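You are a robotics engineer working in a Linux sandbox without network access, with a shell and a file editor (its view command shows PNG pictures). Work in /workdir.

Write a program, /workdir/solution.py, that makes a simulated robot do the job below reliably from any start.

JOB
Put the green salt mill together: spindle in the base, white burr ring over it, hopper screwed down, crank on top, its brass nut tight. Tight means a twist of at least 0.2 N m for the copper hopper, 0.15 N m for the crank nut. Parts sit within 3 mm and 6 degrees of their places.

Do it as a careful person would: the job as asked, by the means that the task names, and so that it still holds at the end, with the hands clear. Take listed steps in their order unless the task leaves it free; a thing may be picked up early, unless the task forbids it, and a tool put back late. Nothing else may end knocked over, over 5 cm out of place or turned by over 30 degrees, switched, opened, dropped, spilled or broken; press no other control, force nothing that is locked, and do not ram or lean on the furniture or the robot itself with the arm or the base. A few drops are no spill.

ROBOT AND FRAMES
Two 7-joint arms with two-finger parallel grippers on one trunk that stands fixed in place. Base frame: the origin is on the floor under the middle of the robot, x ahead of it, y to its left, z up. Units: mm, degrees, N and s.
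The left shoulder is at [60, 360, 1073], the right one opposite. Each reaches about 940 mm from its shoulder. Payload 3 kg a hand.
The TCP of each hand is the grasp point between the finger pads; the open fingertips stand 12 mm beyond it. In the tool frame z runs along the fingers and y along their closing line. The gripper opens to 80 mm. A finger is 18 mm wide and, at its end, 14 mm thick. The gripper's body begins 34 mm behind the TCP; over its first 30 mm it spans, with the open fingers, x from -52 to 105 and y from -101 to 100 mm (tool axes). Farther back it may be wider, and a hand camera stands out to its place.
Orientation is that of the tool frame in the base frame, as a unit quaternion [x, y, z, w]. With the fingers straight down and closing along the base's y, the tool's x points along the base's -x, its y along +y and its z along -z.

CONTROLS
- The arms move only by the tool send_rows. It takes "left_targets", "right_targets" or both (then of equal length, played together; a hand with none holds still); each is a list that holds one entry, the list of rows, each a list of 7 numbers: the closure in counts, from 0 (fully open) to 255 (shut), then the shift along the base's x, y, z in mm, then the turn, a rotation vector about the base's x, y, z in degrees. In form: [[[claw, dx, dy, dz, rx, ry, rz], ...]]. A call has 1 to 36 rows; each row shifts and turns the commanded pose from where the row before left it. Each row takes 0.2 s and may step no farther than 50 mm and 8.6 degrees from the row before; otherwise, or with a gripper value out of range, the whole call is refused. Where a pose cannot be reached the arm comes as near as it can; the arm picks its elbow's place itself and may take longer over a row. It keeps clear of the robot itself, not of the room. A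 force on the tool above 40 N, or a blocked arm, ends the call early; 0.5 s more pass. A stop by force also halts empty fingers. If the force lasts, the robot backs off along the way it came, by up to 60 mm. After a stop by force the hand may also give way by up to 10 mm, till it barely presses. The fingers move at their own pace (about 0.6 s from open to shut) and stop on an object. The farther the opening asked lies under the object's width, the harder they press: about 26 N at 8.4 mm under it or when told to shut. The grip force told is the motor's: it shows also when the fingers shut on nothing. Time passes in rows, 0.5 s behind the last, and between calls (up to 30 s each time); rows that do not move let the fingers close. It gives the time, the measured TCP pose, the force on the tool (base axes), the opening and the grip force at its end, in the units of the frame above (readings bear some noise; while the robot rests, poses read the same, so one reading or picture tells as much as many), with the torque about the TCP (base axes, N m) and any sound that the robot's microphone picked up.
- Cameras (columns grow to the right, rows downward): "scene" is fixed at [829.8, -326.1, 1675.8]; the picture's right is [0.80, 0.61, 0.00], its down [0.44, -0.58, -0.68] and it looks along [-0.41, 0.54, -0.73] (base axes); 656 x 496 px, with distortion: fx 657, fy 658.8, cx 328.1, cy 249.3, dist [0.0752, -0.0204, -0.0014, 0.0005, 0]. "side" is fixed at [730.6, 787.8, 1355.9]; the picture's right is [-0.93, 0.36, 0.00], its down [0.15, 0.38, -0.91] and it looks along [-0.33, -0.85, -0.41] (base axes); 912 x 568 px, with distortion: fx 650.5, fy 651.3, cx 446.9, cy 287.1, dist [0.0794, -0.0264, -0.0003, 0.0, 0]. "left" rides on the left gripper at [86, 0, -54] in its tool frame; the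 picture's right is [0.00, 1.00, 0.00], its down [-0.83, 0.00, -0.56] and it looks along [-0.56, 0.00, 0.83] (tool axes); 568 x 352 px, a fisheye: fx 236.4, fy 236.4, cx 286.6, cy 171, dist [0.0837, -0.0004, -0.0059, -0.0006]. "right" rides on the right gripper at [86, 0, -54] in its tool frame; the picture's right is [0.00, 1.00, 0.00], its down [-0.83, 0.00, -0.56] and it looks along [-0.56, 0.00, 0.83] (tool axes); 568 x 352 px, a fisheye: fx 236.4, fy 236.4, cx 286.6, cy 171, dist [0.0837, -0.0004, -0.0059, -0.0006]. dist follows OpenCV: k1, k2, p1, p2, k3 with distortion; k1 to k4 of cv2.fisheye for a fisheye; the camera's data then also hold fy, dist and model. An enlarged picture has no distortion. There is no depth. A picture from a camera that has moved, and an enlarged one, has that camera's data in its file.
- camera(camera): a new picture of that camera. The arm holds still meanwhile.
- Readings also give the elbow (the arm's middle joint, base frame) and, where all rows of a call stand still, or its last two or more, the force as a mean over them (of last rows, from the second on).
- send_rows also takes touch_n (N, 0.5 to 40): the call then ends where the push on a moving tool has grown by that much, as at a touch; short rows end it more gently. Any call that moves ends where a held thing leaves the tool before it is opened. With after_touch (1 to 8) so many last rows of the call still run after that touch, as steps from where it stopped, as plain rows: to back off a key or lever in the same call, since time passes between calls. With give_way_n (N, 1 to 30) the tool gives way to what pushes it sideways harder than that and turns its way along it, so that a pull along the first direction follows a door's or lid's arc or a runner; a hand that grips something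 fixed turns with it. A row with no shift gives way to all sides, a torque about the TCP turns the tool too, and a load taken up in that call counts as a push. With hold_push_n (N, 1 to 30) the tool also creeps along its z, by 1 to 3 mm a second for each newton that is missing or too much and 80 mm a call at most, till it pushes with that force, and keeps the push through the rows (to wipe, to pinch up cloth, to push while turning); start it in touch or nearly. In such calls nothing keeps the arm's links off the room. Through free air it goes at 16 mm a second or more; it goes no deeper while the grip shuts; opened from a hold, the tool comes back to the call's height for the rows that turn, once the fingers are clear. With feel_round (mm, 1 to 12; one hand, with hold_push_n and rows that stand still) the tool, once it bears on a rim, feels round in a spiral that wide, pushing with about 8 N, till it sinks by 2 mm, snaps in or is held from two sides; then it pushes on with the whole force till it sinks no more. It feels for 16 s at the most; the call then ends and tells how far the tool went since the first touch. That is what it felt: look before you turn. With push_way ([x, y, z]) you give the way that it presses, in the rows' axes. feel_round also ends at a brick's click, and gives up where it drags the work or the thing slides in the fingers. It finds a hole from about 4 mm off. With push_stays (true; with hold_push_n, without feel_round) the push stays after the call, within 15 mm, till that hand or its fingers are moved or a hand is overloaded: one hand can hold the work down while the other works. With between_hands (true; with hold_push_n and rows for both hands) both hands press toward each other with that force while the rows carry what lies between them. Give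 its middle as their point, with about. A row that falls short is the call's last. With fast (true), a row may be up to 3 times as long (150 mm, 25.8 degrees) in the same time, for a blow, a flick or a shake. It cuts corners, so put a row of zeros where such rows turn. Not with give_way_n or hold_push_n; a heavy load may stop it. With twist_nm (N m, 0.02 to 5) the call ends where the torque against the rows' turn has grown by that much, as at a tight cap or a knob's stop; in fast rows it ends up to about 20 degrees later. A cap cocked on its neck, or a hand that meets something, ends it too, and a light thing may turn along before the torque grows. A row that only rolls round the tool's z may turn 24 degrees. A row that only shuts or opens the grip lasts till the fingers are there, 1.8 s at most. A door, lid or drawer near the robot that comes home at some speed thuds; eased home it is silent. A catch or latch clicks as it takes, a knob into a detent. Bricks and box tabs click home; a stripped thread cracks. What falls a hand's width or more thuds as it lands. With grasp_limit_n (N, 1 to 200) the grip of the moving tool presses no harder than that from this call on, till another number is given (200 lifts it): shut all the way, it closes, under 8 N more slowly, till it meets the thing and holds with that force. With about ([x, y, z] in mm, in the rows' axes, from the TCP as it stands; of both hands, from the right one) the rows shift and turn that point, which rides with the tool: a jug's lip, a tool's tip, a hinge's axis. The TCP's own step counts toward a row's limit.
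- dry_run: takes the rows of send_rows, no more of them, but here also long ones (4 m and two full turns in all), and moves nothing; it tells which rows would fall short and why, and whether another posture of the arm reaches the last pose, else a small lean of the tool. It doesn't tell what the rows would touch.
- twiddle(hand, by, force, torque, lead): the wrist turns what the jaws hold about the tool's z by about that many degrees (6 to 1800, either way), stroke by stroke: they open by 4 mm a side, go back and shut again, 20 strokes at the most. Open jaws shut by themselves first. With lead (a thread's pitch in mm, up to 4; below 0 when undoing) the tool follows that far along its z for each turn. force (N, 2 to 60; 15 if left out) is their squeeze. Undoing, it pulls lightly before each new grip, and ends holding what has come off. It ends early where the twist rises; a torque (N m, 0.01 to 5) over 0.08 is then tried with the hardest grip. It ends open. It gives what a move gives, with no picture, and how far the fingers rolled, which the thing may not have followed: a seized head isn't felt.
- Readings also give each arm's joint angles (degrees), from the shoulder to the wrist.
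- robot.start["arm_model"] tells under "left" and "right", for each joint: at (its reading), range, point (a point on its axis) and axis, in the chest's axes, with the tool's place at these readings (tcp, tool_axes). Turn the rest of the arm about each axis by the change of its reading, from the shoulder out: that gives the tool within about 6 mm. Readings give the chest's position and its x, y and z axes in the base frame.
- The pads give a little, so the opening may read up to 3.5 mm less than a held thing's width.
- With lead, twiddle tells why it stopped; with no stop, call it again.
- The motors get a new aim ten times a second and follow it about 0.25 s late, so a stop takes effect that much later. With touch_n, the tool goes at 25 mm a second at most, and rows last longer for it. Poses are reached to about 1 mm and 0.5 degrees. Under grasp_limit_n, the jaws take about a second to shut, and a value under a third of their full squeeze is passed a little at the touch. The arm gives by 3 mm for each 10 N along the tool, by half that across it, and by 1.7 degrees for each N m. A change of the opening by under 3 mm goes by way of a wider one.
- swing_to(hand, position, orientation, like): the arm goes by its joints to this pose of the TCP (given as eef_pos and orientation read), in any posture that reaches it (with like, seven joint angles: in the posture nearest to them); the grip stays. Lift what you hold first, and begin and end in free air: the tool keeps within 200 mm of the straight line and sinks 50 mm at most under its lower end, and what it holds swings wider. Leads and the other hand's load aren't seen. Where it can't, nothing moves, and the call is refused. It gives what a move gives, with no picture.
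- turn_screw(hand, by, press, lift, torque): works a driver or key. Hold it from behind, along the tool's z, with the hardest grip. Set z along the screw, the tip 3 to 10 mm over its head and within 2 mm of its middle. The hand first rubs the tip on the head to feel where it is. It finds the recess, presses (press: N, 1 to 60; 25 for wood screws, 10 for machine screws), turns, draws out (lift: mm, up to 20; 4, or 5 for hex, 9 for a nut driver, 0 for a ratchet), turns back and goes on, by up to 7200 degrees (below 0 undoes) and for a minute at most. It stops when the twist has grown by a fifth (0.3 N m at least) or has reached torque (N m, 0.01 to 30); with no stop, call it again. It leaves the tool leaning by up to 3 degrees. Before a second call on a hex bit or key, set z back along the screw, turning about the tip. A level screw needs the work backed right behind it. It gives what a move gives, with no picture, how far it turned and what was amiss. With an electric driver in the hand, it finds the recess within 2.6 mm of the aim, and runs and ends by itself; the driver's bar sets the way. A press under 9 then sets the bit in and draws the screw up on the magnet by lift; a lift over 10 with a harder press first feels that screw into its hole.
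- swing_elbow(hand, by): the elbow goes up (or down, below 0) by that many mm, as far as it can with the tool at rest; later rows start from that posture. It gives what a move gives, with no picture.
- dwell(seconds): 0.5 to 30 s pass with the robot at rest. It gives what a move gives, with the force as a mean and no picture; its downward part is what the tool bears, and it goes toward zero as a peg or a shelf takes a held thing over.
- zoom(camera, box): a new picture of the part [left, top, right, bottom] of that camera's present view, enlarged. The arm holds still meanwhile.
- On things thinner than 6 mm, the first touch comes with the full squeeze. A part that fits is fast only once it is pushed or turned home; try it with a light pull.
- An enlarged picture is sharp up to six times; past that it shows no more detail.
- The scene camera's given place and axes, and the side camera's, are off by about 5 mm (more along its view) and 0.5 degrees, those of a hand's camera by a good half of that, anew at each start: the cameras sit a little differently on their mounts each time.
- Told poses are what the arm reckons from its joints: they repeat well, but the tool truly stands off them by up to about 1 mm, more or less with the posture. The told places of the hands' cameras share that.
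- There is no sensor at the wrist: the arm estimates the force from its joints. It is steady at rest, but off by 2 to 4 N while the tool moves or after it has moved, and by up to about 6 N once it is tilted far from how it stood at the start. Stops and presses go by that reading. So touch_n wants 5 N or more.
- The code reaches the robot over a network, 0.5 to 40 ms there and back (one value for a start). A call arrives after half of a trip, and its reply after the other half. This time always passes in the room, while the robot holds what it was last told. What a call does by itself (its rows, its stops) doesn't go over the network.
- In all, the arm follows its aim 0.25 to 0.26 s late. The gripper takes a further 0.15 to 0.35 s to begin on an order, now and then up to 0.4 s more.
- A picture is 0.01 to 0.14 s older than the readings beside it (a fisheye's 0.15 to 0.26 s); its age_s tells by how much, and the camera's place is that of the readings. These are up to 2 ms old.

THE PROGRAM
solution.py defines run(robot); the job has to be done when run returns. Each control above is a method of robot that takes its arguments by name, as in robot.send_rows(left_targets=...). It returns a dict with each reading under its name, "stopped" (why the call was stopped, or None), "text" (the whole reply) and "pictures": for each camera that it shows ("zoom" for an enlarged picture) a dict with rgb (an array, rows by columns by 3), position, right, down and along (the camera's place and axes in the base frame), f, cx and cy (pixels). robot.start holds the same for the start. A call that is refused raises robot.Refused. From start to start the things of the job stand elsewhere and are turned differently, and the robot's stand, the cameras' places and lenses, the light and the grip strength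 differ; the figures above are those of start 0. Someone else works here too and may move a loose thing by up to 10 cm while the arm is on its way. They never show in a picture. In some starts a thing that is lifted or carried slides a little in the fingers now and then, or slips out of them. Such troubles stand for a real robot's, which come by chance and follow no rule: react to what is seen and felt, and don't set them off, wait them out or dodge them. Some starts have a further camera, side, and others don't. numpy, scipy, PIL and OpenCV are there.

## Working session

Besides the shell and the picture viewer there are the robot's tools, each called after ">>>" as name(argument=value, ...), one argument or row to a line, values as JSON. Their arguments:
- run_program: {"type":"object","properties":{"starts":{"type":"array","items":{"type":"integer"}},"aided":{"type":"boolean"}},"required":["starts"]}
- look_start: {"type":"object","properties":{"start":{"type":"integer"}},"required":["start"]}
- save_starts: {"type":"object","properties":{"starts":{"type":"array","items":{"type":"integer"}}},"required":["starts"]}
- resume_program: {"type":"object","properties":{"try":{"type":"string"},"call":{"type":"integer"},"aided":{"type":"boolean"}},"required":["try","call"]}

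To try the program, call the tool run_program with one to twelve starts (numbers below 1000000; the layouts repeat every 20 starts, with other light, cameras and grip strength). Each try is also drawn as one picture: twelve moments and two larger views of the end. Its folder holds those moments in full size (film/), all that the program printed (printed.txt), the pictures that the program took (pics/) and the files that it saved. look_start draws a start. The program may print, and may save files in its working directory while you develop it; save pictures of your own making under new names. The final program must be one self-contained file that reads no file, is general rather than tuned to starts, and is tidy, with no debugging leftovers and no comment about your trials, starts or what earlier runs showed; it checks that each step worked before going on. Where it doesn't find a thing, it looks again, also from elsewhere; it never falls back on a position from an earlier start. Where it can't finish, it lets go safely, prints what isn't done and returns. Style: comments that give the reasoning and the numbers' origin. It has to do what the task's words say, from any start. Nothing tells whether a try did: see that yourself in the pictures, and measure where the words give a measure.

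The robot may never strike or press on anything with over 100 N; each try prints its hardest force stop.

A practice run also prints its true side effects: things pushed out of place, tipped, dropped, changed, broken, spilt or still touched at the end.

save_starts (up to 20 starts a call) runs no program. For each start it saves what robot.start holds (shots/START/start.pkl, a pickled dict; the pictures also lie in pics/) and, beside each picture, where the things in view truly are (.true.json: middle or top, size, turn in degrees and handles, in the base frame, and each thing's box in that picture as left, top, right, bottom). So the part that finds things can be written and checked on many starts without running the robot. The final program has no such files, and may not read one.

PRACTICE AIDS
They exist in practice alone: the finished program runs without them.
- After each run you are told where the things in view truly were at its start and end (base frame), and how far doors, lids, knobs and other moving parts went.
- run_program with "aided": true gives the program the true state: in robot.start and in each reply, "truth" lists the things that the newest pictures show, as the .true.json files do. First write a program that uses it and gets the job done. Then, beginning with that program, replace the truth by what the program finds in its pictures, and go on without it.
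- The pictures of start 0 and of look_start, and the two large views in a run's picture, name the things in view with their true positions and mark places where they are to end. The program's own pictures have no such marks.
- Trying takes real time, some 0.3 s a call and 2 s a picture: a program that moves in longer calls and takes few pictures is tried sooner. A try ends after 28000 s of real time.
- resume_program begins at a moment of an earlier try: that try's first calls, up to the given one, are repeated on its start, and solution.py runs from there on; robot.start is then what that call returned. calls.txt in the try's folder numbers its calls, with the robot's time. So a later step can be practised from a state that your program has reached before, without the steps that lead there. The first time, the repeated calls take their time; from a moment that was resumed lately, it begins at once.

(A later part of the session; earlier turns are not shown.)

View /workdir/v/a.png

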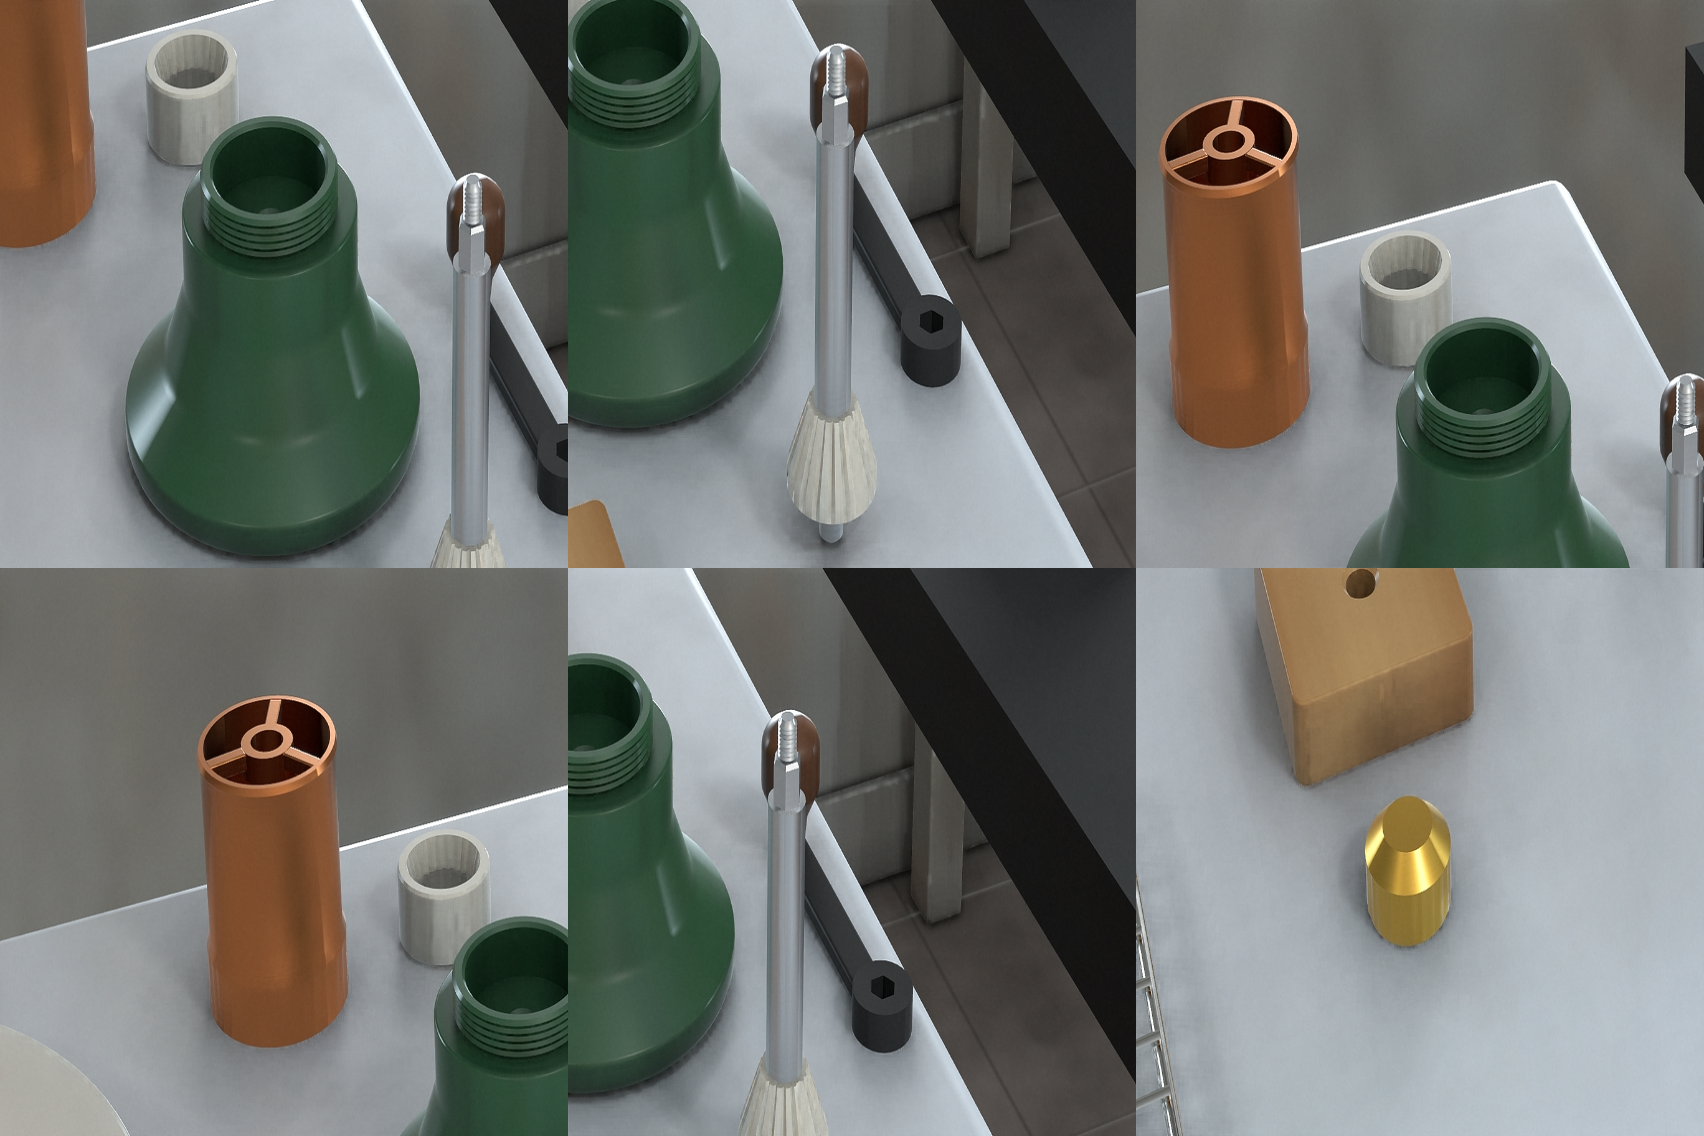

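View /workdir/v/b.png

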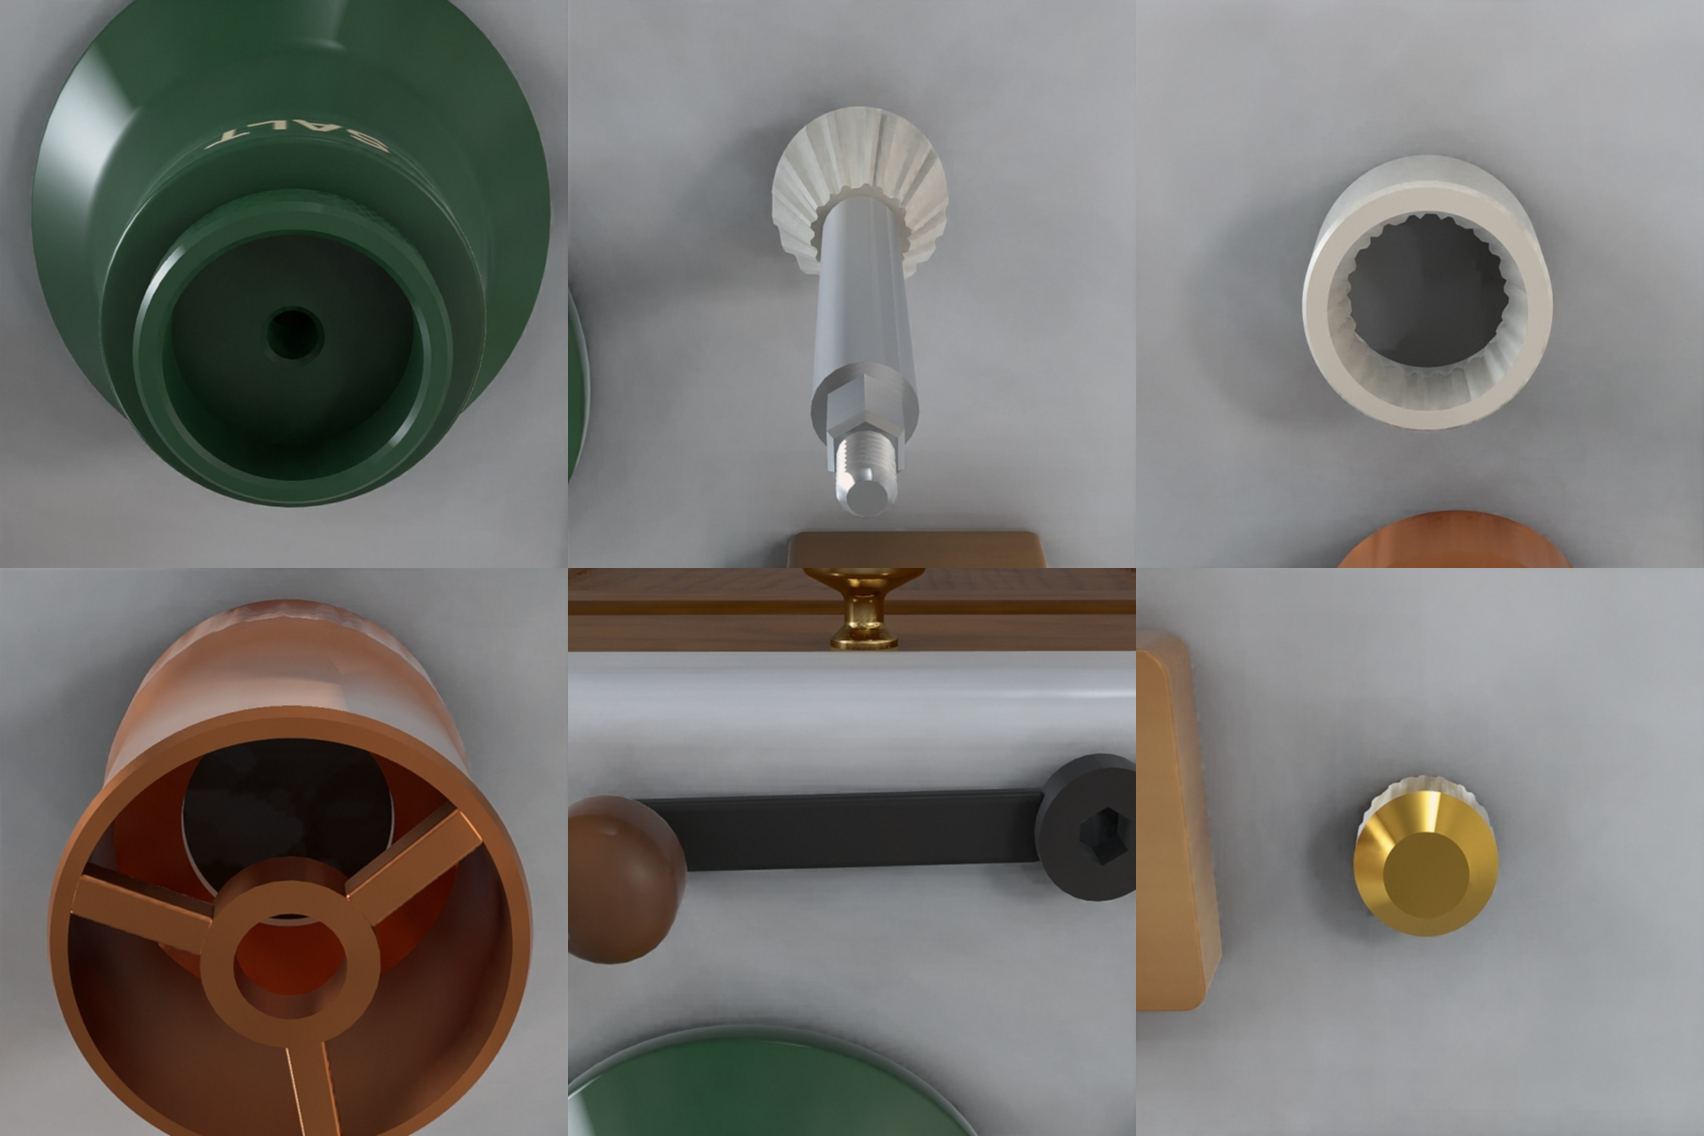

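```bash
cd /workdir; python3 - <<'E'
import pickle,numpy as np
from scipy.spatial.transform import Rotation as Rot
for i in range(0,20,2):
    s=pickle.load(open(f'shots/{i}/start.pkl','rb'))
    for h in ('left','right'):
        p=s['pictures'][h]; R=Rot.from_quat(s[h+'_orientation']).as_matrix()
        print(i,h,np.round(R.T@(p['position']-s[h+'_eef_pos']),1),np.round(R.T@p['along'],4),np.round(R.T@p['right'],4),p['f'],p['cx'],p['cy'],p['rgb'].shape,p['dist'])
E
cat > exp_lib.py <<'E'
import numpy as np, cv2, pickle
from scipy.spatial.transform import Rotation as Rot
DOWN=np.diag([-1.,1,-1])
def proj(p,X):
    d=np.asarray(X,float)-p['position']
    c=np.array([d@p['right'],d@p['down'],d@p['along']])
    K=np.array([[p['f'],0,p['cx']],[0,p.get('fy',p['f']),p['cy']],[0,0,1.]])
    if p.get('model')=='fisheye':
        return cv2.fisheye.projectPoints(c.reshape(1,1,3),np.zeros(3),np.zeros(3),K,np.array(p['dist']))[0].ravel()
    return cv2.projectPoints(c.reshape(1,1,3),np.zeros(3),np.zeros(3),K,np.array(p.get('dist',np.zeros(5))))[0].ravel()
def ori(yaw,tilt=0):
    return Rot.from_euler('z',yaw,degrees=True).as_matrix()@DOWN@Rot.from_euler('y',tilt,degrees=True).as_matrix()
class B:
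    def __init__(s,robot):
        s.r=robot; s.cur=robot.start; s.g={'left':0,'right':0}; s.log=[]
    def pose(s,h): return np.array(s.cur[h+'_eef_pos']),Rot.from_quat(s.cur[h+'_orientation']).as_matrix()
    def rows(s,h,rows,**k):
        s.cur=s.r.send_rows(**{h+'_targets':[[[float(v) for v in r] for r in rows]]},**k); return s.cur
    def go(s,h,p,R=None,step=40,**kw):
        p0,R0=s.pose(h); R=R0 if R is None else R
        d=np.array(p)-p0; w=Rot.from_matrix(R@R0.T).as_rotvec(degrees=True)
        k=int(max(1,np.ceil(np.linalg.norm(d)/step),np.ceil(np.linalg.norm(w)/8)))
        rows=[[s.g[h],*(d/k),*(w/k)]]*k+[[s.g[h],0,0,0,0,0,0]]
        for i in range(0,len(rows),36):
            s.rows(h,rows[i:i+36],**kw)
            if s.cur['stopped']: print('STOP',s.cur['stopped']); break
        p1,R1=s.pose(h)
        print('go',h,np.round(p,1),'err',np.round(p1-p,1),np.round(Rot.from_matrix(R1@R.T).as_rotvec(degrees=True),2),'F',s.cur[h+'_wrist_force'],s.cur[h+'_ft_torque'],s.cur[h+'_joint angles'])
    def grip(s,h,g,**k):
        s.g[h]=g; s.rows(h,[[g,0,0,0,0,0,0]]*2,**k); print('grip',s.cur[h+'_width'],s.cur[h+'_grip_force'],s.cur['stopped'])
    def zoom(s,h,X,rad,tag=''):
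        p=dict(s.r.start['pictures'][h])
        if h in s.g:
            p0,R0=np.array(s.r.start[h+'_eef_pos']),Rot.from_quat(s.r.start[h+'_orientation']).as_matrix()
            p1,R1=s.pose(h); D=R1@R0.T
            p['position']=p1+D@(p['position']-p0)
            for k in('right','down','along'): p[k]=D@p[k]
        u=proj(p,X); hh=rad*p['f']/np.linalg.norm(np.array(X)-p['position'])
        H,W=p['rgb'].shape[:2]
        box=[int(max(0,u[0]-hh)),int(max(0,u[1]-hh)),int(min(W,u[0]+hh)),int(min(H,u[1]+hh))]
        try: r=s.r.zoom(camera=h,box=box)
        except s.r.Refused as e:
            print('refused',box,e); return
        z=dict(r['pictures']['zoom']); z['tag']=tag; z['cam']=h
        if h in s.g: z['tcp']=r[h+'_eef_pos']; z['quat']=r[h+'_orientation']; z['width']=r[h+'_width']
        s.log.append(z); return z
    def save(s): pickle.dump(s.log,open('log.pkl','wb'))
E
cat exp_lib.py - > solution.py <<'E'
def run(robot):
    b=B(robot); T={t['name']:t for t in robot.start['truth']}
    c=np.array(T['salt mill base']['centre'])
    b.go('right',[450,-420,1200])
    h='left'
    b.go(h,[c[0],c[1],1100],ori(0))
    for d in ([0,0,0],[0,0,0],[.3,0,0],[.3,0,0],[-.3,0,0],[-.3,0,0],[1,0,0],[-1,0,0],[0,.3,0],[0,.3,0],[0,0,.3],[0,0,.3]):
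        b.rows(h,[[0,*d,0,0,0],[0]*7]); print(d,b.cur['left_eef_pos'],b.cur['left_wrist_force'],b.cur['left_ft_torque'])
    for yaw in (0,-60,-120,-60,0,60,120):
        b.go(h,[c[0],c[1],1080],ori(yaw)); b.zoom(h,c,70,f'base yaw{yaw}')
    b.go(h,[c[0],c[1],1080],ori(0)); 
    for d in ([0,0,1180],[90,0,1080],[40,70,1080],[40,-70,1080]):
        b.go(h,[c[0]+d[0],c[1]+d[1],d[2]],ori(0)); b.zoom(h,c,70,f'base {d}')
    b.go(h,[c[0]+86,c[1],1080],ori(0)); b.zoom(h,c+[0,0,30],35,f'base top')
    for n in ('burr ring','copper hopper','mill crank','crank nut','burr spindle'):
        q=np.array(T[n]['centre']); r=max(T[n]['size'])*.62+4
        b.go(h,[q[0]+86,q[1],1080],ori(0)); b.zoom(h,q,r,n+' top')
        b.go(h,[q[0]-30,q[1],1080],ori(0)); b.zoom(h,q,r,n+' obl')
        b.go(h,[q[0]-130,q[1],1070],ori(0)); b.zoom(h,q,r,n+' low')
    b.go(h,[c[0]-150,c[1],1070],ori(0)); b.zoom(h,c,65,'base low')
    b.zoom(h,b.pose(h)[0],70,'fingers')
    b.grip(h,200);b.zoom(h,b.pose(h)[0],40,'fingers')
    b.grip(h,255);b.zoom(h,b.pose(h)[0],40,'fingers')
    b.save()
E
```

```text
0 left [ 86.6   0.2 -54.2] [-0.5616  0.0009  0.8274] [ 1.e-04  1.e+00 -1.e-03] 236.4 286.6 171.0 (352, 568, 3) [ 0.0837 -0.0004 -0.0059 -0.0006]
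0 right [ 85.5   0.4 -53.8] [-0.5617  0.0011  0.8273] [-1.0e-04  1.0e+00 -1.5e-03] 236.4 286.6 171.0 (352, 568, 3) [ 0.0837 -0.0004 -0.0059 -0.0006]
2 left [ 86.2   0.5 -54.3] [-5.624e-01 -6.000e-04  8.269e-01] [3.e-04 1.e+00 9.e-04] 236.4 286.6 171.0 (352, 568, 3) [ 0.0837 -0.0004 -0.0059 -0.0006]
2 right [ 86.4  -1.  -54.1] [-0.563   0.0009  0.8265] [1.9e-03 1.0e+00 1.0e-04] 236.4 286.6 171.0 (352, 568, 3) [ 0.0837 -0.0004 -0.0059 -0.0006]
4 left [ 86.1   0.3 -54.5] [-0.5615  0.0015  0.8275] [ 1.7e-03  1.0e+00 -7.0e-04] 236.4 286.6 171.0 (352, 568, 3) [ 0.0837 -0.0004 -0.0059 -0.0006]
4 right [ 85.8  -0.6 -54. ] [-0.5617  0.0016  0.8273] [ 2.e-03  1.e+00 -5.e-04] 236.4 286.6 171.0 (352, 568, 3) [ 0.0837 -0.0004 -0.0059 -0.0006]
6 left [ 86.8   0.5 -54.2] [-0.5645 -0.0016  0.8255] [-6.0e-04  1.0e+00  1.5e-03] 236.4 286.6 171.0 (352, 568, 3) [ 0.0837 -0.0004 -0.0059 -0.0006]
6 right [ 85.6  -0.  -54.1] [-5.644e-01  5.000e-04  8.256e-01] [-5.e-04  1.e+00 -9.e-04] 236.4 286.6 171.0 (352, 568, 3) [ 0.0837 -0.0004 -0.0059 -0.0006]
8 left [ 86.1   0.3 -54. ] [-0.562  -0.001   0.8271] [-7.e-04  1.e+00  7.e-04] 236.4 286.6 171.0 (352, 568, 3) [ 0.0837 -0.0004 -0.0059 -0.0006]
8 right [ 85.5  -0.6 -54.5] [-5.618e-01 -7.000e-04  8.273e-01] [-8.e-04  1.e+00  3.e-04] 236.4 286.6 171.0 (352, 568, 3) [ 0.0837 -0.0004 -0.0059 -0.0006]
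10 left [ 86.2   0.5 -54.4] [-5.632e-01  8.000e-04  8.263e-01] [ 4.e-04  1.e+00 -8.e-04] 236.4 286.6 171.0 (352, 568, 3) [ 0.0837 -0.0004 -0.0059 -0.0006]
10 right [ 86.   -0.5 -54. ] [-5.633e-01  8.000e-04  8.262e-01] [-1.0e-04  1.0e+00 -1.1e-03] 236.4 286.6 171.0 (352, 568, 3) [ 0.0837 -0.0004 -0.0059 -0.0006]
12 left [ 86.2   0.3 -54.4] [-5.617e-01 -2.000e-04  8.274e-01] [2.e-04 1.e+00 4.e-04] 236.4 286.6 171.0 (352, 568, 3) [ 0.0837 -0.0004 -0.0059 -0.0006]
12 right [ 85.4   0.1 -54.2] [-5.627e-01 -2.000e-04  8.266e-01] [-5.e-04  1.e+00 -1.e-04] 236.4 286.6 171.0 (352, 568, 3) [ 0.0837 -0.0004 -0.0059 -0.0006]
14 left [ 85.7   0.3 -54.1] [-5.632e-01 -1.000e-04  8.264e-01] [1.e-04 1.e+00 2.e-04] 236.4 286.6 171.0 (352, 568, 3) [ 0.0837 -0.0004 -0.0059 -0.0006]
14 right [ 86.6  -0.4 -54.1] [-5.630e-01  4.000e-04  8.265e-01] [-1.e-04  1.e+00 -5.e-04] 236.4 286.6 171.0 (352, 568, 3) [ 0.0837 -0.0004 -0.0059 -0.0006]
16 left [ 86.    0.1 -54.2] [-0.5627 -0.0014  0.8267] [-2.e-03  1.e+00  3.e-04] 236.4 286.6 171.0 (352, 568, 3) [ 0.0837 -0.0004 -0.0059 -0.0006]
16 right [ 86.7  -0.8 -54.1] [-0.5621 -0.001   0.827 ] [-4.e-04  1.e+00  9.e-04] 236.4 286.6 171.0 (352, 568, 3) [ 0.0837 -0.0004 -0.0059 -0.0006]
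18 left [ 86.2   0.2 -54.5] [-0.5613  0.      0.8276] [1.e-04 1.e+00 0.e+00] 236.4 286.6 171.0 (352, 568, 3) [ 0.0837 -0.0004 -0.0059 -0.0006]
18 right [ 85.6  -0.3 -54.1] [-5.622e-01  1.000e-04  8.270e-01] [-3.e-04  1.e+00 -4.e-04] 236.4 286.6 171.0 (352, 568, 3) [ 0.0837 -0.0004 -0.0059 -0.0006]
```

>>> run_program(
  starts=[0],
  aided=true,
)

```text
start 0: the program crashed; ended at 16 s after 16 calls; force stops 0; side effects: none; picture: runs/004_start0/film.png
truly, at the start (base frame, mm): salt mill base middle [527.0, 154.0, 953.0], turned -92.0 degrees; burr spindle middle [494.0, 262.0, 976.0], turned -29.0 degrees; burr ring middle [514.0, 5.0, 929.0], turned 69.0 degrees; mill crank middle [436.0, 176.0, 937.0], turned -89.0 degrees; copper hopper middle [589.0, 11.0, 955.0], turned 10.0 degrees; crank nut middle [603.0, 340.0, 926.0], turned -10.0 degrees; spindle block middle [597.0, 275.0, 928.0], turned -90.0 degrees
truly, at the end (base frame, mm): salt mill base middle [527.0, 154.0, 953.0], turned -92.0 degrees; burr spindle middle [494.0, 262.0, 976.0], turned -29.0 degrees; burr ring middle [514.0, 5.0, 929.0], turned 69.0 degrees; mill crank middle [436.0, 176.0, 937.0], turned -89.0 degrees; copper hopper middle [589.0, 11.0, 955.0], turned 10.0 degrees; crank nut middle [603.0, 340.0, 926.0], turned -10.0 degrees; spindle block middle [597.0, 275.0, 928.0], turned -90.0 degrees; dinner plate middle [795.0, 130.0, 930.0], turned -90.0 degrees; end drawer middle [625.0, 178.0, 770.0], slid to 0.0 (shut 0.0, open 400.0)
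truly, parts that move: end drawer slides from 0 (shut) to 400 (open) mm: 0 at the start, 0 to 0 on the way, 0 at the end
go right [ 450 -420 1200] err [-0.3  0.4 -0.6] [0. 0. 0.] F [-0.9, -0.1, 0.6] [0.13, 0.19, -0.21] [4.1, -30.5, -10.0, 129.3, -5.1, 80.8, -3.8]
go left [ 527.  154. 1100.] err [ 0.   0.2 -0.3] [0. 0. 0.] F [-1.6, 0.1, 0.9] [0.02, -0.07, 0.15] [9.2, -7.8, 14.0, 123.0, 2.1, 64.6, 22.2]
[0, 0, 0] [526.9, 154.1, 1099.9] [-1.2, 0.0, 0.9] [0.07, -0.07, 0.15]
[0, 0, 0] [526.9, 154.1, 1099.9] [-1.1, -0.4, 1.0] [0.11, -0.05, 0.12]
[0.3, 0, 0] [526.9, 154.1, 1099.9] [-1.1, -0.1, 1.3] [0.05, -0.05, 0.13]
[0.3, 0, 0] [526.9, 154.1, 1099.9] [-1.1, 0.1, 1.1] [0.04, -0.08, 0.11]
[-0.3, 0, 0] [526.9, 154.1, 1099.9] [-0.9, -0.2, 1.4] [0.06, -0.04, 0.13]
[-0.3, 0, 0] [526.9, 154.1, 1099.9] [-0.7, -0.1, 1.5] [0.05, -0.02, 0.15]
[1, 0, 0] [528.3, 153.8, 1099.8] [-1.8, -1.2, 1.2] [0.16, 0.02, 0.13]
[-1, 0, 0] [527.0, 154.0, 1099.7] [-0.9, -1.4, 0.2] [0.24, 0.15, 0.15]
[0, 0.3, 0] [527.0, 154.0, 1099.7] [-1.1, -0.8, 0.2] [0.21, 0.12, 0.11]
[0, 0.3, 0] [527.0, 154.0, 1099.7] [-0.7, -0.7, -0.1] [0.21, 0.19, 0.14]
[0, 0, 0.3] [527.0, 154.0, 1099.7] [-1.0, -0.7, -0.2] [0.2, 0.14, 0.15]
[0, 0, 0.3] [526.7, 154.0, 1101.0] [-1.2, -1.3, -0.1] [0.28, 0.06, 0.11]
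go left [ 527.  154. 1080.] err [ 0.1  0.4 -0.1] [0. 0. 0.] F [-1.0, -0.3, 0.5] [-0.02, 0.02, 0.16] [9.2, -6.9, 14.1, 125.0, 1.9, 61.7, 22.3]
Traceback (most recent call last):
  File "solution.py", line 57, in run
    b.go(h,[c[0],c[1],1080],ori(yaw)); b.zoom(h,c,70,f'base yaw{yaw}')
                                       ~~~~~~^^^^^^^^^^^^^^^^^^^^^^^^^
  File "solution.py", line 45, in zoom
    if h in s.g: z['tcp']=r[h+'_eef_pos']; z['quat']=r[h+'_orientation']; z['width']=r[h+'_width']
                          ~^^^^^^^^^^^^^^
KeyError: 'left_eef_pos'
```

```bash
cd /workdir; sed -i "s/z\['tcp'\]=r\[h+'_eef_pos'\]; z\['quat'\]=r\[h+'_orientation'\]; z\['width'\]=r\[h+'_width'\]/z['tcp']=s.cur[h+'_eef_pos']; z['quat']=s.cur[h+'_orientation']; z['width']=s.cur[h+'_width']; z['q']=s.cur[h+'_joint angles']/" exp_lib.py solution.py
python3 - <<'E'
s=open('/workdir/solution.py').read()
a=s.index("    for d in ([0,0,0],[0,0,0]"); b=s.index("    for yaw in (0,-60")
s=s[:a]+"""    tot=np.zeros(3)
    for d in [[.2,0,0]]*8+[[-.2,0,0]]*8+[[0,.2,0]]*6+[[0,0,.2]]*6+[[5,0,0],[-5,0,0],[0,5,0],[0,-5,0],[0,0,5],[0,0,-5],[0,0,-20],[0,0,20],[0,0,0],[0,0,0]]:
        tot+=d
        b.rows(h,[[0,*d,0,0,0],[0]*7]); print(d,np.round(np.array(b.cur['left_eef_pos'])-tot-[c[0],c[1],1100],1),b.cur['left_wrist_force'],b.cur['left_ft_torque'])
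"""+s[b:]
open('/workdir/solution.py','w').write(s)
E
```

```text
(no output)
```

>>> run_program(
  starts=[0],
  aided=true,
)

```text
start 0: the program ran to its end; ended at 94 s after 102 calls; force stops 0; side effects: none; picture: runs/005_start0/film.png
truly, at the start (base frame, mm): salt mill base middle [527.0, 154.0, 953.0], turned -92.0 degrees; burr spindle middle [494.0, 262.0, 976.0], turned -29.0 degrees; burr ring middle [514.0, 5.0, 929.0], turned 69.0 degrees; mill crank middle [436.0, 176.0, 937.0], turned -89.0 degrees; copper hopper middle [589.0, 11.0, 955.0], turned 10.0 degrees; crank nut middle [603.0, 340.0, 926.0], turned -10.0 degrees; spindle block middle [597.0, 275.0, 928.0], turned -90.0 degrees
truly, at the end (base frame, mm): salt mill base middle [527.0, 154.0, 953.0], turned -92.0 degrees; burr spindle middle [494.0, 262.0, 976.0], turned -29.0 degrees; burr ring middle [514.0, 5.0, 929.0], turned 69.0 degrees; mill crank middle [436.0, 176.0, 937.0], turned -89.0 degrees; copper hopper middle [589.0, 11.0, 955.0], turned 10.0 degrees; crank nut middle [603.0, 340.0, 926.0], turned -10.0 degrees; spindle block middle [597.0, 275.0, 928.0], turned -90.0 degrees; end drawer middle [625.0, 178.0, 770.0], slid to 0.0 (shut 0.0, open 400.0); dinner plate middle [795.0, 130.0, 930.0], turned -90.0 degrees
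truly, parts that move: end drawer slides from 0 (shut) to 400 (open) mm: 0 at the start, 0 to 0 on the way, 0 at the end; linen drawer slides from 0 (shut) to 400 (open) mm: 0 at the start, 0 to 0 on the way, 0 at the end
.2, -15.9, 66.4, 31.2]
go left [ 600.    5. 1080.] err [ 0.3 -0.8 -0.5] [ 0.11  0.   -0.11] F [-0.8, -0.8, -0.3] [-0.12, -0.16, 0.21] [-15.5, 29.1, 60.0, 93.4, -26.3, 73.0, 49.3]
go left [ 484.    5. 1080.] err [-0.2  1.1  0.5] [ 0.   -0.11  0.11] F [-1.1, -1.6, 0.6] [0.13, 0.11, 0.2] [-38.2, 1.8, 78.6, 116.7, -2.0, 62.9, 41.5]
go left [ 384.    5. 1070.] err [-0.3 -0.7  0.7] [-0.11 -0.23  0.11] F [0.0, -1.6, 0.6] [0.17, 0.15, 0.05] [-19.8, -25.7, 62.0, 130.4, 25.0, 64.4, 28.4]
go left [ 675.   11. 1080.] err [ 0.3  0.1 -0.6] [0.   0.11 0.23] F [-1.8, -0.3, -0.2] [0.19, -0.03, 0.06] [-7.1, 41.2, 55.0, 74.2, -33.1, 80.9, 46.1]
go left [ 559.   11. 1080.] err [-0.6 -0.9  0.4] [ 0.    0.   -0.23] F [-1.0, -0.4, -0.6] [0.0, -0.07, 0.15] [-24.1, 22.5, 67.2, 103.2, -22.2, 69.2, 49.6]
go left [ 459.   11. 1070.] err [ 0.2  0.5 -0.1] [ 0.    0.11 -0.23] F [-1.5, -1.1, -0.4] [0.16, 0.12, 0.21] [-37.4, -12.1, 75.3, 121.7, 13.3, 62.1, 31.1]
go left [ 522.  176. 1080.] err [ 0.  -0.1  0.2] [0.   0.11 0.23] F [-1.2, -1.7, -1.0] [0.26, -0.13, 0.18] [-37.8, -16.4, 55.9, 126.9, 15.1, 63.4, 10.3]
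go left [ 406.  176. 1080.] err [-0.2 -0.3 -0.3] [0.   0.   0.23] F [-0.5, -0.8, 0.0] [0.11, 0.03, 0.05] [-22.5, -39.9, 44.6, 143.8, 28.7, 69.5, 4.0]
go left [ 306.  176. 1070.] err [0.3 0.4 0.1] [-0.11  0.   -0.34] F [-0.6, -0.6, 0.0] [0.13, 0.19, 0.14] [-9.2, -58.5, 39.3, 156.4, 33.7, 77.5, 5.5]
go left [ 689.  340. 1080.] err [-0.2  0.2 -0.7] [0.46 0.   0.23] F [-1.2, -1.2, -0.3] [0.26, 0.0, 0.02] [-36.8, 18.3, 43.8, 98.9, -13.9, 68.2, 11.0]
go left [ 573.  340. 1080.] err [-0.1 -0.8  0.7] [-0.46 -0.34 -0.46] F [-1.8, -1.1, -0.3] [0.02, 0.03, 0.43] [-42.7, -8.8, 43.2, 124.5, 7.4, 61.9, -3.7]
go left [ 473.  340. 1070.] err [-0.3  0.3 -0.4] [0.11 0.11 0.23] F [-0.4, -0.3, 0.3] [0.19, 0.05, 0.11] [-38.3, -29.5, 37.8, 142.2, 19.6, 63.3, -13.1]
go left [ 580.  262. 1080.] err [0.6 0.7 1. ] [0.23 0.23 0.23] F [-2.4, -0.1, -0.2] [0.14, -0.23, 0.29] [-44.5, -5.7, 53.8, 120.9, 5.0, 62.9, 7.1]
go left [ 464.  262. 1080.] err [-0.3 -0.5 -0.4] [-0.11 -0.23 -0.34] F [0.2, -1.1, 1.1] [0.08, 0.26, 0.12] [-33.8, -32.6, 42.8, 140.8, 23.8, 66.0, -6.3]
go left [ 364.  262. 1070.] err [ 0.5  0.3 -0.4] [ 0.11 -0.11  0.23] F [-0.9, -0.9, 0.2] [-0.02, -0.05, 0.16] [-23.1, -52.1, 36.1, 155.4, 29.0, 72.9, -7.9]
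go left [ 377.  154. 1070.] err [-0.5  0.4  0.3] [-0.11  0.46 -0.11] F [-1.1, -0.2, -0.6] [0.06, -0.06, 0.11] [-21.7, -45.8, 47.9, 146.3, 34.2, 72.1, 3.8]
grip 17.5 0.1 None
grip 0.0 18.0 None
```

```bash
cd /workdir; head -56 runs/005_start0/printed.txt; ls runs/005_start0; cat > sheet.py <<'E'
import pickle,sys,cv2,numpy as np
L=pickle.load(open(sys.argv[1],'rb')); ids=eval(sys.argv[2]); n=int(sys.argv[3]); S=int(sys.argv[4]) if len(sys.argv)>4 else 500
ims=[]
for i in ids:
    z=L[i]; im=z['rgb'][...,::-1]; k=S/max(im.shape[:2]); im=cv2.resize(im,None,fx=k,fy=k,interpolation=cv2.INTER_AREA)
    c=np.zeros((S,S,3),np.uint8); c[:im.shape[0],:im.shape[1]]=im[:S,:S]; cv2.putText(c,f"{i} {z.get('tag','')}",(4,18),0,.55,(0,0,255),1); ims.append(c)
while len(ims)%n: ims.append(ims[0]*0)
cv2.imwrite('v/a.png',np.vstack([np.hstack(ims[k:k+n]) for k in range(0,len(ims),n)]))
E
python3 sheet.py runs/005_start0/log.pkl "range(11,31)" 5 380
```

```text
go right [ 450 -420 1200] err [-0.3  0.4 -0.6] [0. 0. 0.] F [-0.9, -0.1, 0.6] [0.13, 0.19, -0.21] [4.1, -30.5, -10.0, 129.3, -5.1, 80.8, -3.8]
go left [ 527.  154. 1100.] err [ 0.   0.2 -0.3] [0. 0. 0.] F [-1.6, 0.1, 0.9] [0.02, -0.07, 0.15] [9.2, -7.8, 14.0, 123.0, 2.1, 64.6, 22.2]
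[0.2, 0, 0] [-0.3  0.1 -0.1] [-1.2, 0.0, 0.9] [0.07, -0.07, 0.15]
[0.2, 0, 0] [-0.5  0.1 -0.1] [-1.1, -0.4, 1.0] [0.11, -0.05, 0.12]
[0.2, 0, 0] [-0.7  0.1 -0.1] [-1.1, -0.1, 1.3] [0.05, -0.05, 0.13]
[0.2, 0, 0] [-0.2  0.7 -0.1] [-1.5, -0.5, 0.8] [0.14, -0.09, 0.14]
[0.2, 0, 0] [-0.4  0.6 -0.1] [-1.2, -0.9, 1.2] [0.19, -0.05, 0.16]
[0.2, 0, 0] [-0.2  0.2  0.1] [-0.7, -1.0, 0.3] [0.17, -0.02, 0.16]
[0.2, 0, 0] [-0.4  0.2  0.1] [-0.8, -1.4, 0.8] [0.23, -0.01, 0.13]
[0.2, 0, 0] [-0.6  0.2  0.1] [-0.6, -1.7, 0.6] [0.24, 0.03, 0.16]
[-0.2, 0, 0] [-0.4  0.2  0.1] [-0.7, -1.3, 0.4] [0.22, 0.01, 0.13]
[-0.2, 0, 0] [-0.2  0.2  0.1] [-0.4, -1.2, 0.2] [0.23, 0.08, 0.16]
[-0.2, 0, 0] [0.  0.2 0.1] [-0.7, -1.1, 0.0] [0.21, 0.03, 0.17]
[-0.2, 0, 0] [0.2 0.2 0.1] [-0.8, -1.5, 0.1] [0.24, 0.0, 0.15]
[-0.2, 0, 0] [0.4 0.2 0.1] [-0.9, -1.5, 0.2] [0.25, 0.01, 0.14]
[-0.2, 0, 0] [-0.2 -0.4  0.3] [-0.1, -0.9, 0.8] [0.25, 0.04, 0.17]
[-0.2, 0, 0] [ 0.  -0.3  0.2] [-0.2, -0.9, 0.5] [0.26, 0.04, 0.15]
[-0.2, 0, 0] [ 0.2 -0.3  0.2] [-0.3, -0.8, 0.7] [0.25, 0.02, 0.15]
[0, 0.2, 0] [-0.4  0.4 -0.1] [-1.2, -0.9, -0.4] [0.27, -0.02, 0.16]
[0, 0.2, 0] [-0.4  0.1 -0.2] [-0.8, -0.7, -0.6] [0.27, 0.01, 0.14]
[0, 0.2, 0] [-0.4 -0.1 -0.1] [-0.8, -0.4, -0.6] [0.21, 0.0, 0.15]
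[0, 0.2, 0] [-0.4 -0.3 -0.2] [-0.9, -0.3, -0.5] [0.23, -0.02, 0.12]
[0, 0.2, 0] [-0.4 -0.5 -0.2] [-0.7, -0.6, -0.5] [0.25, 0.02, 0.11]
[0, 0.2, 0] [ 0.5 -0.2  0.1] [-1.4, -0.5, -0.4] [0.19, -0.01, 0.17]
[0, 0, 0.2] [ 0.5 -0.3 -0.1] [-1.2, -0.7, 0.1] [0.22, -0.02, 0.12]
[0, 0, 0.2] [ 0.5 -0.3 -0.3] [-1.0, -0.9, -0.4] [0.28, -0.03, 0.15]
[0, 0, 0.2] [0.2 0.1 0. ] [-1.2, -0.4, -1.4] [0.25, 0.04, 0.22]
[0, 0, 0.2] [ 0.2  0.1 -0.2] [-1.1, -0.6, -0.9] [0.25, 0.05, 0.22]
[0, 0, 0.2] [ 0.2  0.1 -0.4] [-0.7, -0.7, -0.7] [0.25, 0.06, 0.25]
[0, 0, 0.2] [0.1 0.1 0.3] [-0.3, -0.4, -0.2] [0.16, 0.13, 0.1]
[5, 0, 0] [-0.1  0.5 -0.1] [-1.9, -1.3, -0.5] [0.28, 0.1, 0.04]
[-5, 0, 0] [ 0.   0.  -0.2] [-0.3, -0.8, 0.8] [0.21, 0.23, 0.07]
[0, 5, 0] [-0.2  0.1  0.6] [-1.3, -0.4, -0.5] [0.07, 0.09, 0.13]
[0, -5, 0] [ 0.1 -0.2  0.4] [-0.9, 0.3, 0.1] [0.11, 0.1, 0.21]
[0, 0, 5] [-0.5  0.1  0.3] [-1.3, -1.4, -0.6] [0.22, 0.02, 0.18]
[0, 0, -5] [-0.1  0.2  0.2] [-1.0, -1.1, 0.7] [0.24, 0.0, 0.19]
[0, 0, -20] [-0.4  0.2  0.2] [-1.5, -0.8, 1.2] [0.19, 0.04, 0.01]
[0, 0, 20] [-0.1  0.2  0.6] [-0.6, -1.0, -0.1] [0.23, 0.02, 0.14]
[0, 0, 0] [-0.2  0.1  0.4] [-0.7, -0.8, -0.3] [0.23, 0.02, 0.18]
[0, 0, 0] [-0.2  0.1  0.4] [-0.9, -0.7, -0.2] [0.25, -0.02, 0.19]
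go left [ 527.  154. 1080.] err [-0.4 -0.3 -0.4] [0. 0. 0.] F [-0.4, -0.2, 1.7] [-0.11, 0.01, 0.14] [9.3, -6.9, 14.1, 125.1, 1.9, 61.7, 22.3]
go left [ 527.  154. 1080.] err [-0.1  0.3  0.6] [ 0.06  0.1  -0.1 ] F [-0.9, 0.4, -0.9] [-0.08, 0.18, -0.13] [12.5, -6.8, 11.0, 124.8, 1.6, 62.0, -37.5]
go left [ 527.  154. 1080.] err [ 0.1  0.1 -0.4] [-0.26 -0.02  0.26] F [-1.3, -1.3, -0.7] [0.12, -0.01, 0.15] [15.6, -6.8, 7.9, 125.1, 1.3, 61.5, -97.0]
go left [ 527.  154. 1080.] err [-0.1 -0.4  0.1] [ 0.02  0.26 -0.26] F [-1.1, -1.4, -1.6] [0.12, 0.04, 0.07] [12.6, -6.7, 10.9, 124.8, 1.5, 62.0, -37.6]
go left [ 527.  154. 1080.] err [0.  0.5 0.3] [-0.11  0.    0.11] F [-1.6, -0.8, -0.2] [0.06, 0.04, 0.04] [9.5, -6.9, 13.7, 125.0, 2.0, 61.8, 22.3]
go left [ 527.  154. 1080.] err [0.  0.2 0.4] [0.18 0.37 0.1 ] F [-1.9, -1.4, -0.3] [0.01, 0.1, -0.04] [6.5, -6.8, 16.8, 124.6, 2.2, 62.4, 82.2]
go left [ 527.  154. 1080.] err [-0.2 -0.4 -0.2] [ 0.1  -0.06 -0.1 ] F [-0.6, -1.2, -0.5] [0.23, 0.17, 0.14] [-60.0, -32.7, 74.2, 123.1, 33.3, 70.3, 118.8]
go left [ 527.  154. 1080.] err [-0.1  0.  -0.3] [0.11 0.23 0.11] F [-0.6, -0.9, 0.2] [0.09, 0.2, 0.09] [-40.2, -14.0, 60.7, 124.5, 13.6, 63.3, 13.5]
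go left [ 527.  154. 1180.] err [-0.2  0.  -0.3] [-0.23 -0.23  0.  ] F [-1.3, -0.2, -0.7] [0.11, 0.0, 0.1] [-39.1, -18.2, 55.4, 113.0, 15.5, 77.9, 11.6]
go left [ 617.  154. 1080.] err [1.  0.1 0. ] [0.   0.11 0.  ] F [-2.0, -1.4, 0.0] [-0.04, 0.1, 0.23] [-37.1, 15.4, 62.3, 106.9, -14.8, 66.6, 30.4]
go left [ 567.  224. 1080.] err [-0.4 -0.1  0.5] [-0.11  0.    0.  ] F [-0.4, -1.4, -0.1] [0.21, -0.09, -0.03] [-48.2, -9.1, 60.9, 122.1, 9.1, 62.7, 8.2]
go left [ 567.   84. 1080.] err [ 0.  -0.5 -0.3] [0.   0.11 0.  ] F [-1.6, -0.2, 0.5] [0.14, 0.08, 0.2] [-37.2, 12.7, 69.9, 110.9, -13.1, 65.3, 37.8]
go left [ 613.  154. 1080.] err [ 0.   1.  -0.1] [ 0.11  0.   -0.11] F [-1.3, -0.2, -0.8] [0.14, -0.04, 0.21] [-41.3, 15.8, 66.9, 108.2, -15.9, 66.4, 31.2]
go left [ 600.    5. 1080.] err [ 0.3 -0.8 -0.5] [ 0.11  0.   -0.11] F [-0.8, -0.8, -0.3] [-0.12, -0.16, 0.21] [-15.5, 29.1, 60.0, 93.4, -26.3, 73.0, 49.3]
go left [ 484.    5. 1080.] err [-0.2  1.1  0.5] [ 0.   -0.11  0.11] F [-1.1, -1.6, 0.6] [0.13, 0.11, 0.2] [-38.2, 1.8, 78.6, 116.7, -2.0, 62.9, 41.5]
go left [ 384.    5. 1070.] err [-0.3 -0.7  0.7] [-0.11 -0.23  0.11] F [0.0, -1.6, 0.6] [0.17, 0.15, 0.05] [-19.8, -25.7, 62.0, 130.4, 25.0, 64.4, 28.4]
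calls.txt
film
film.png
log.pkl
pics
printed.txt
solution.py
```

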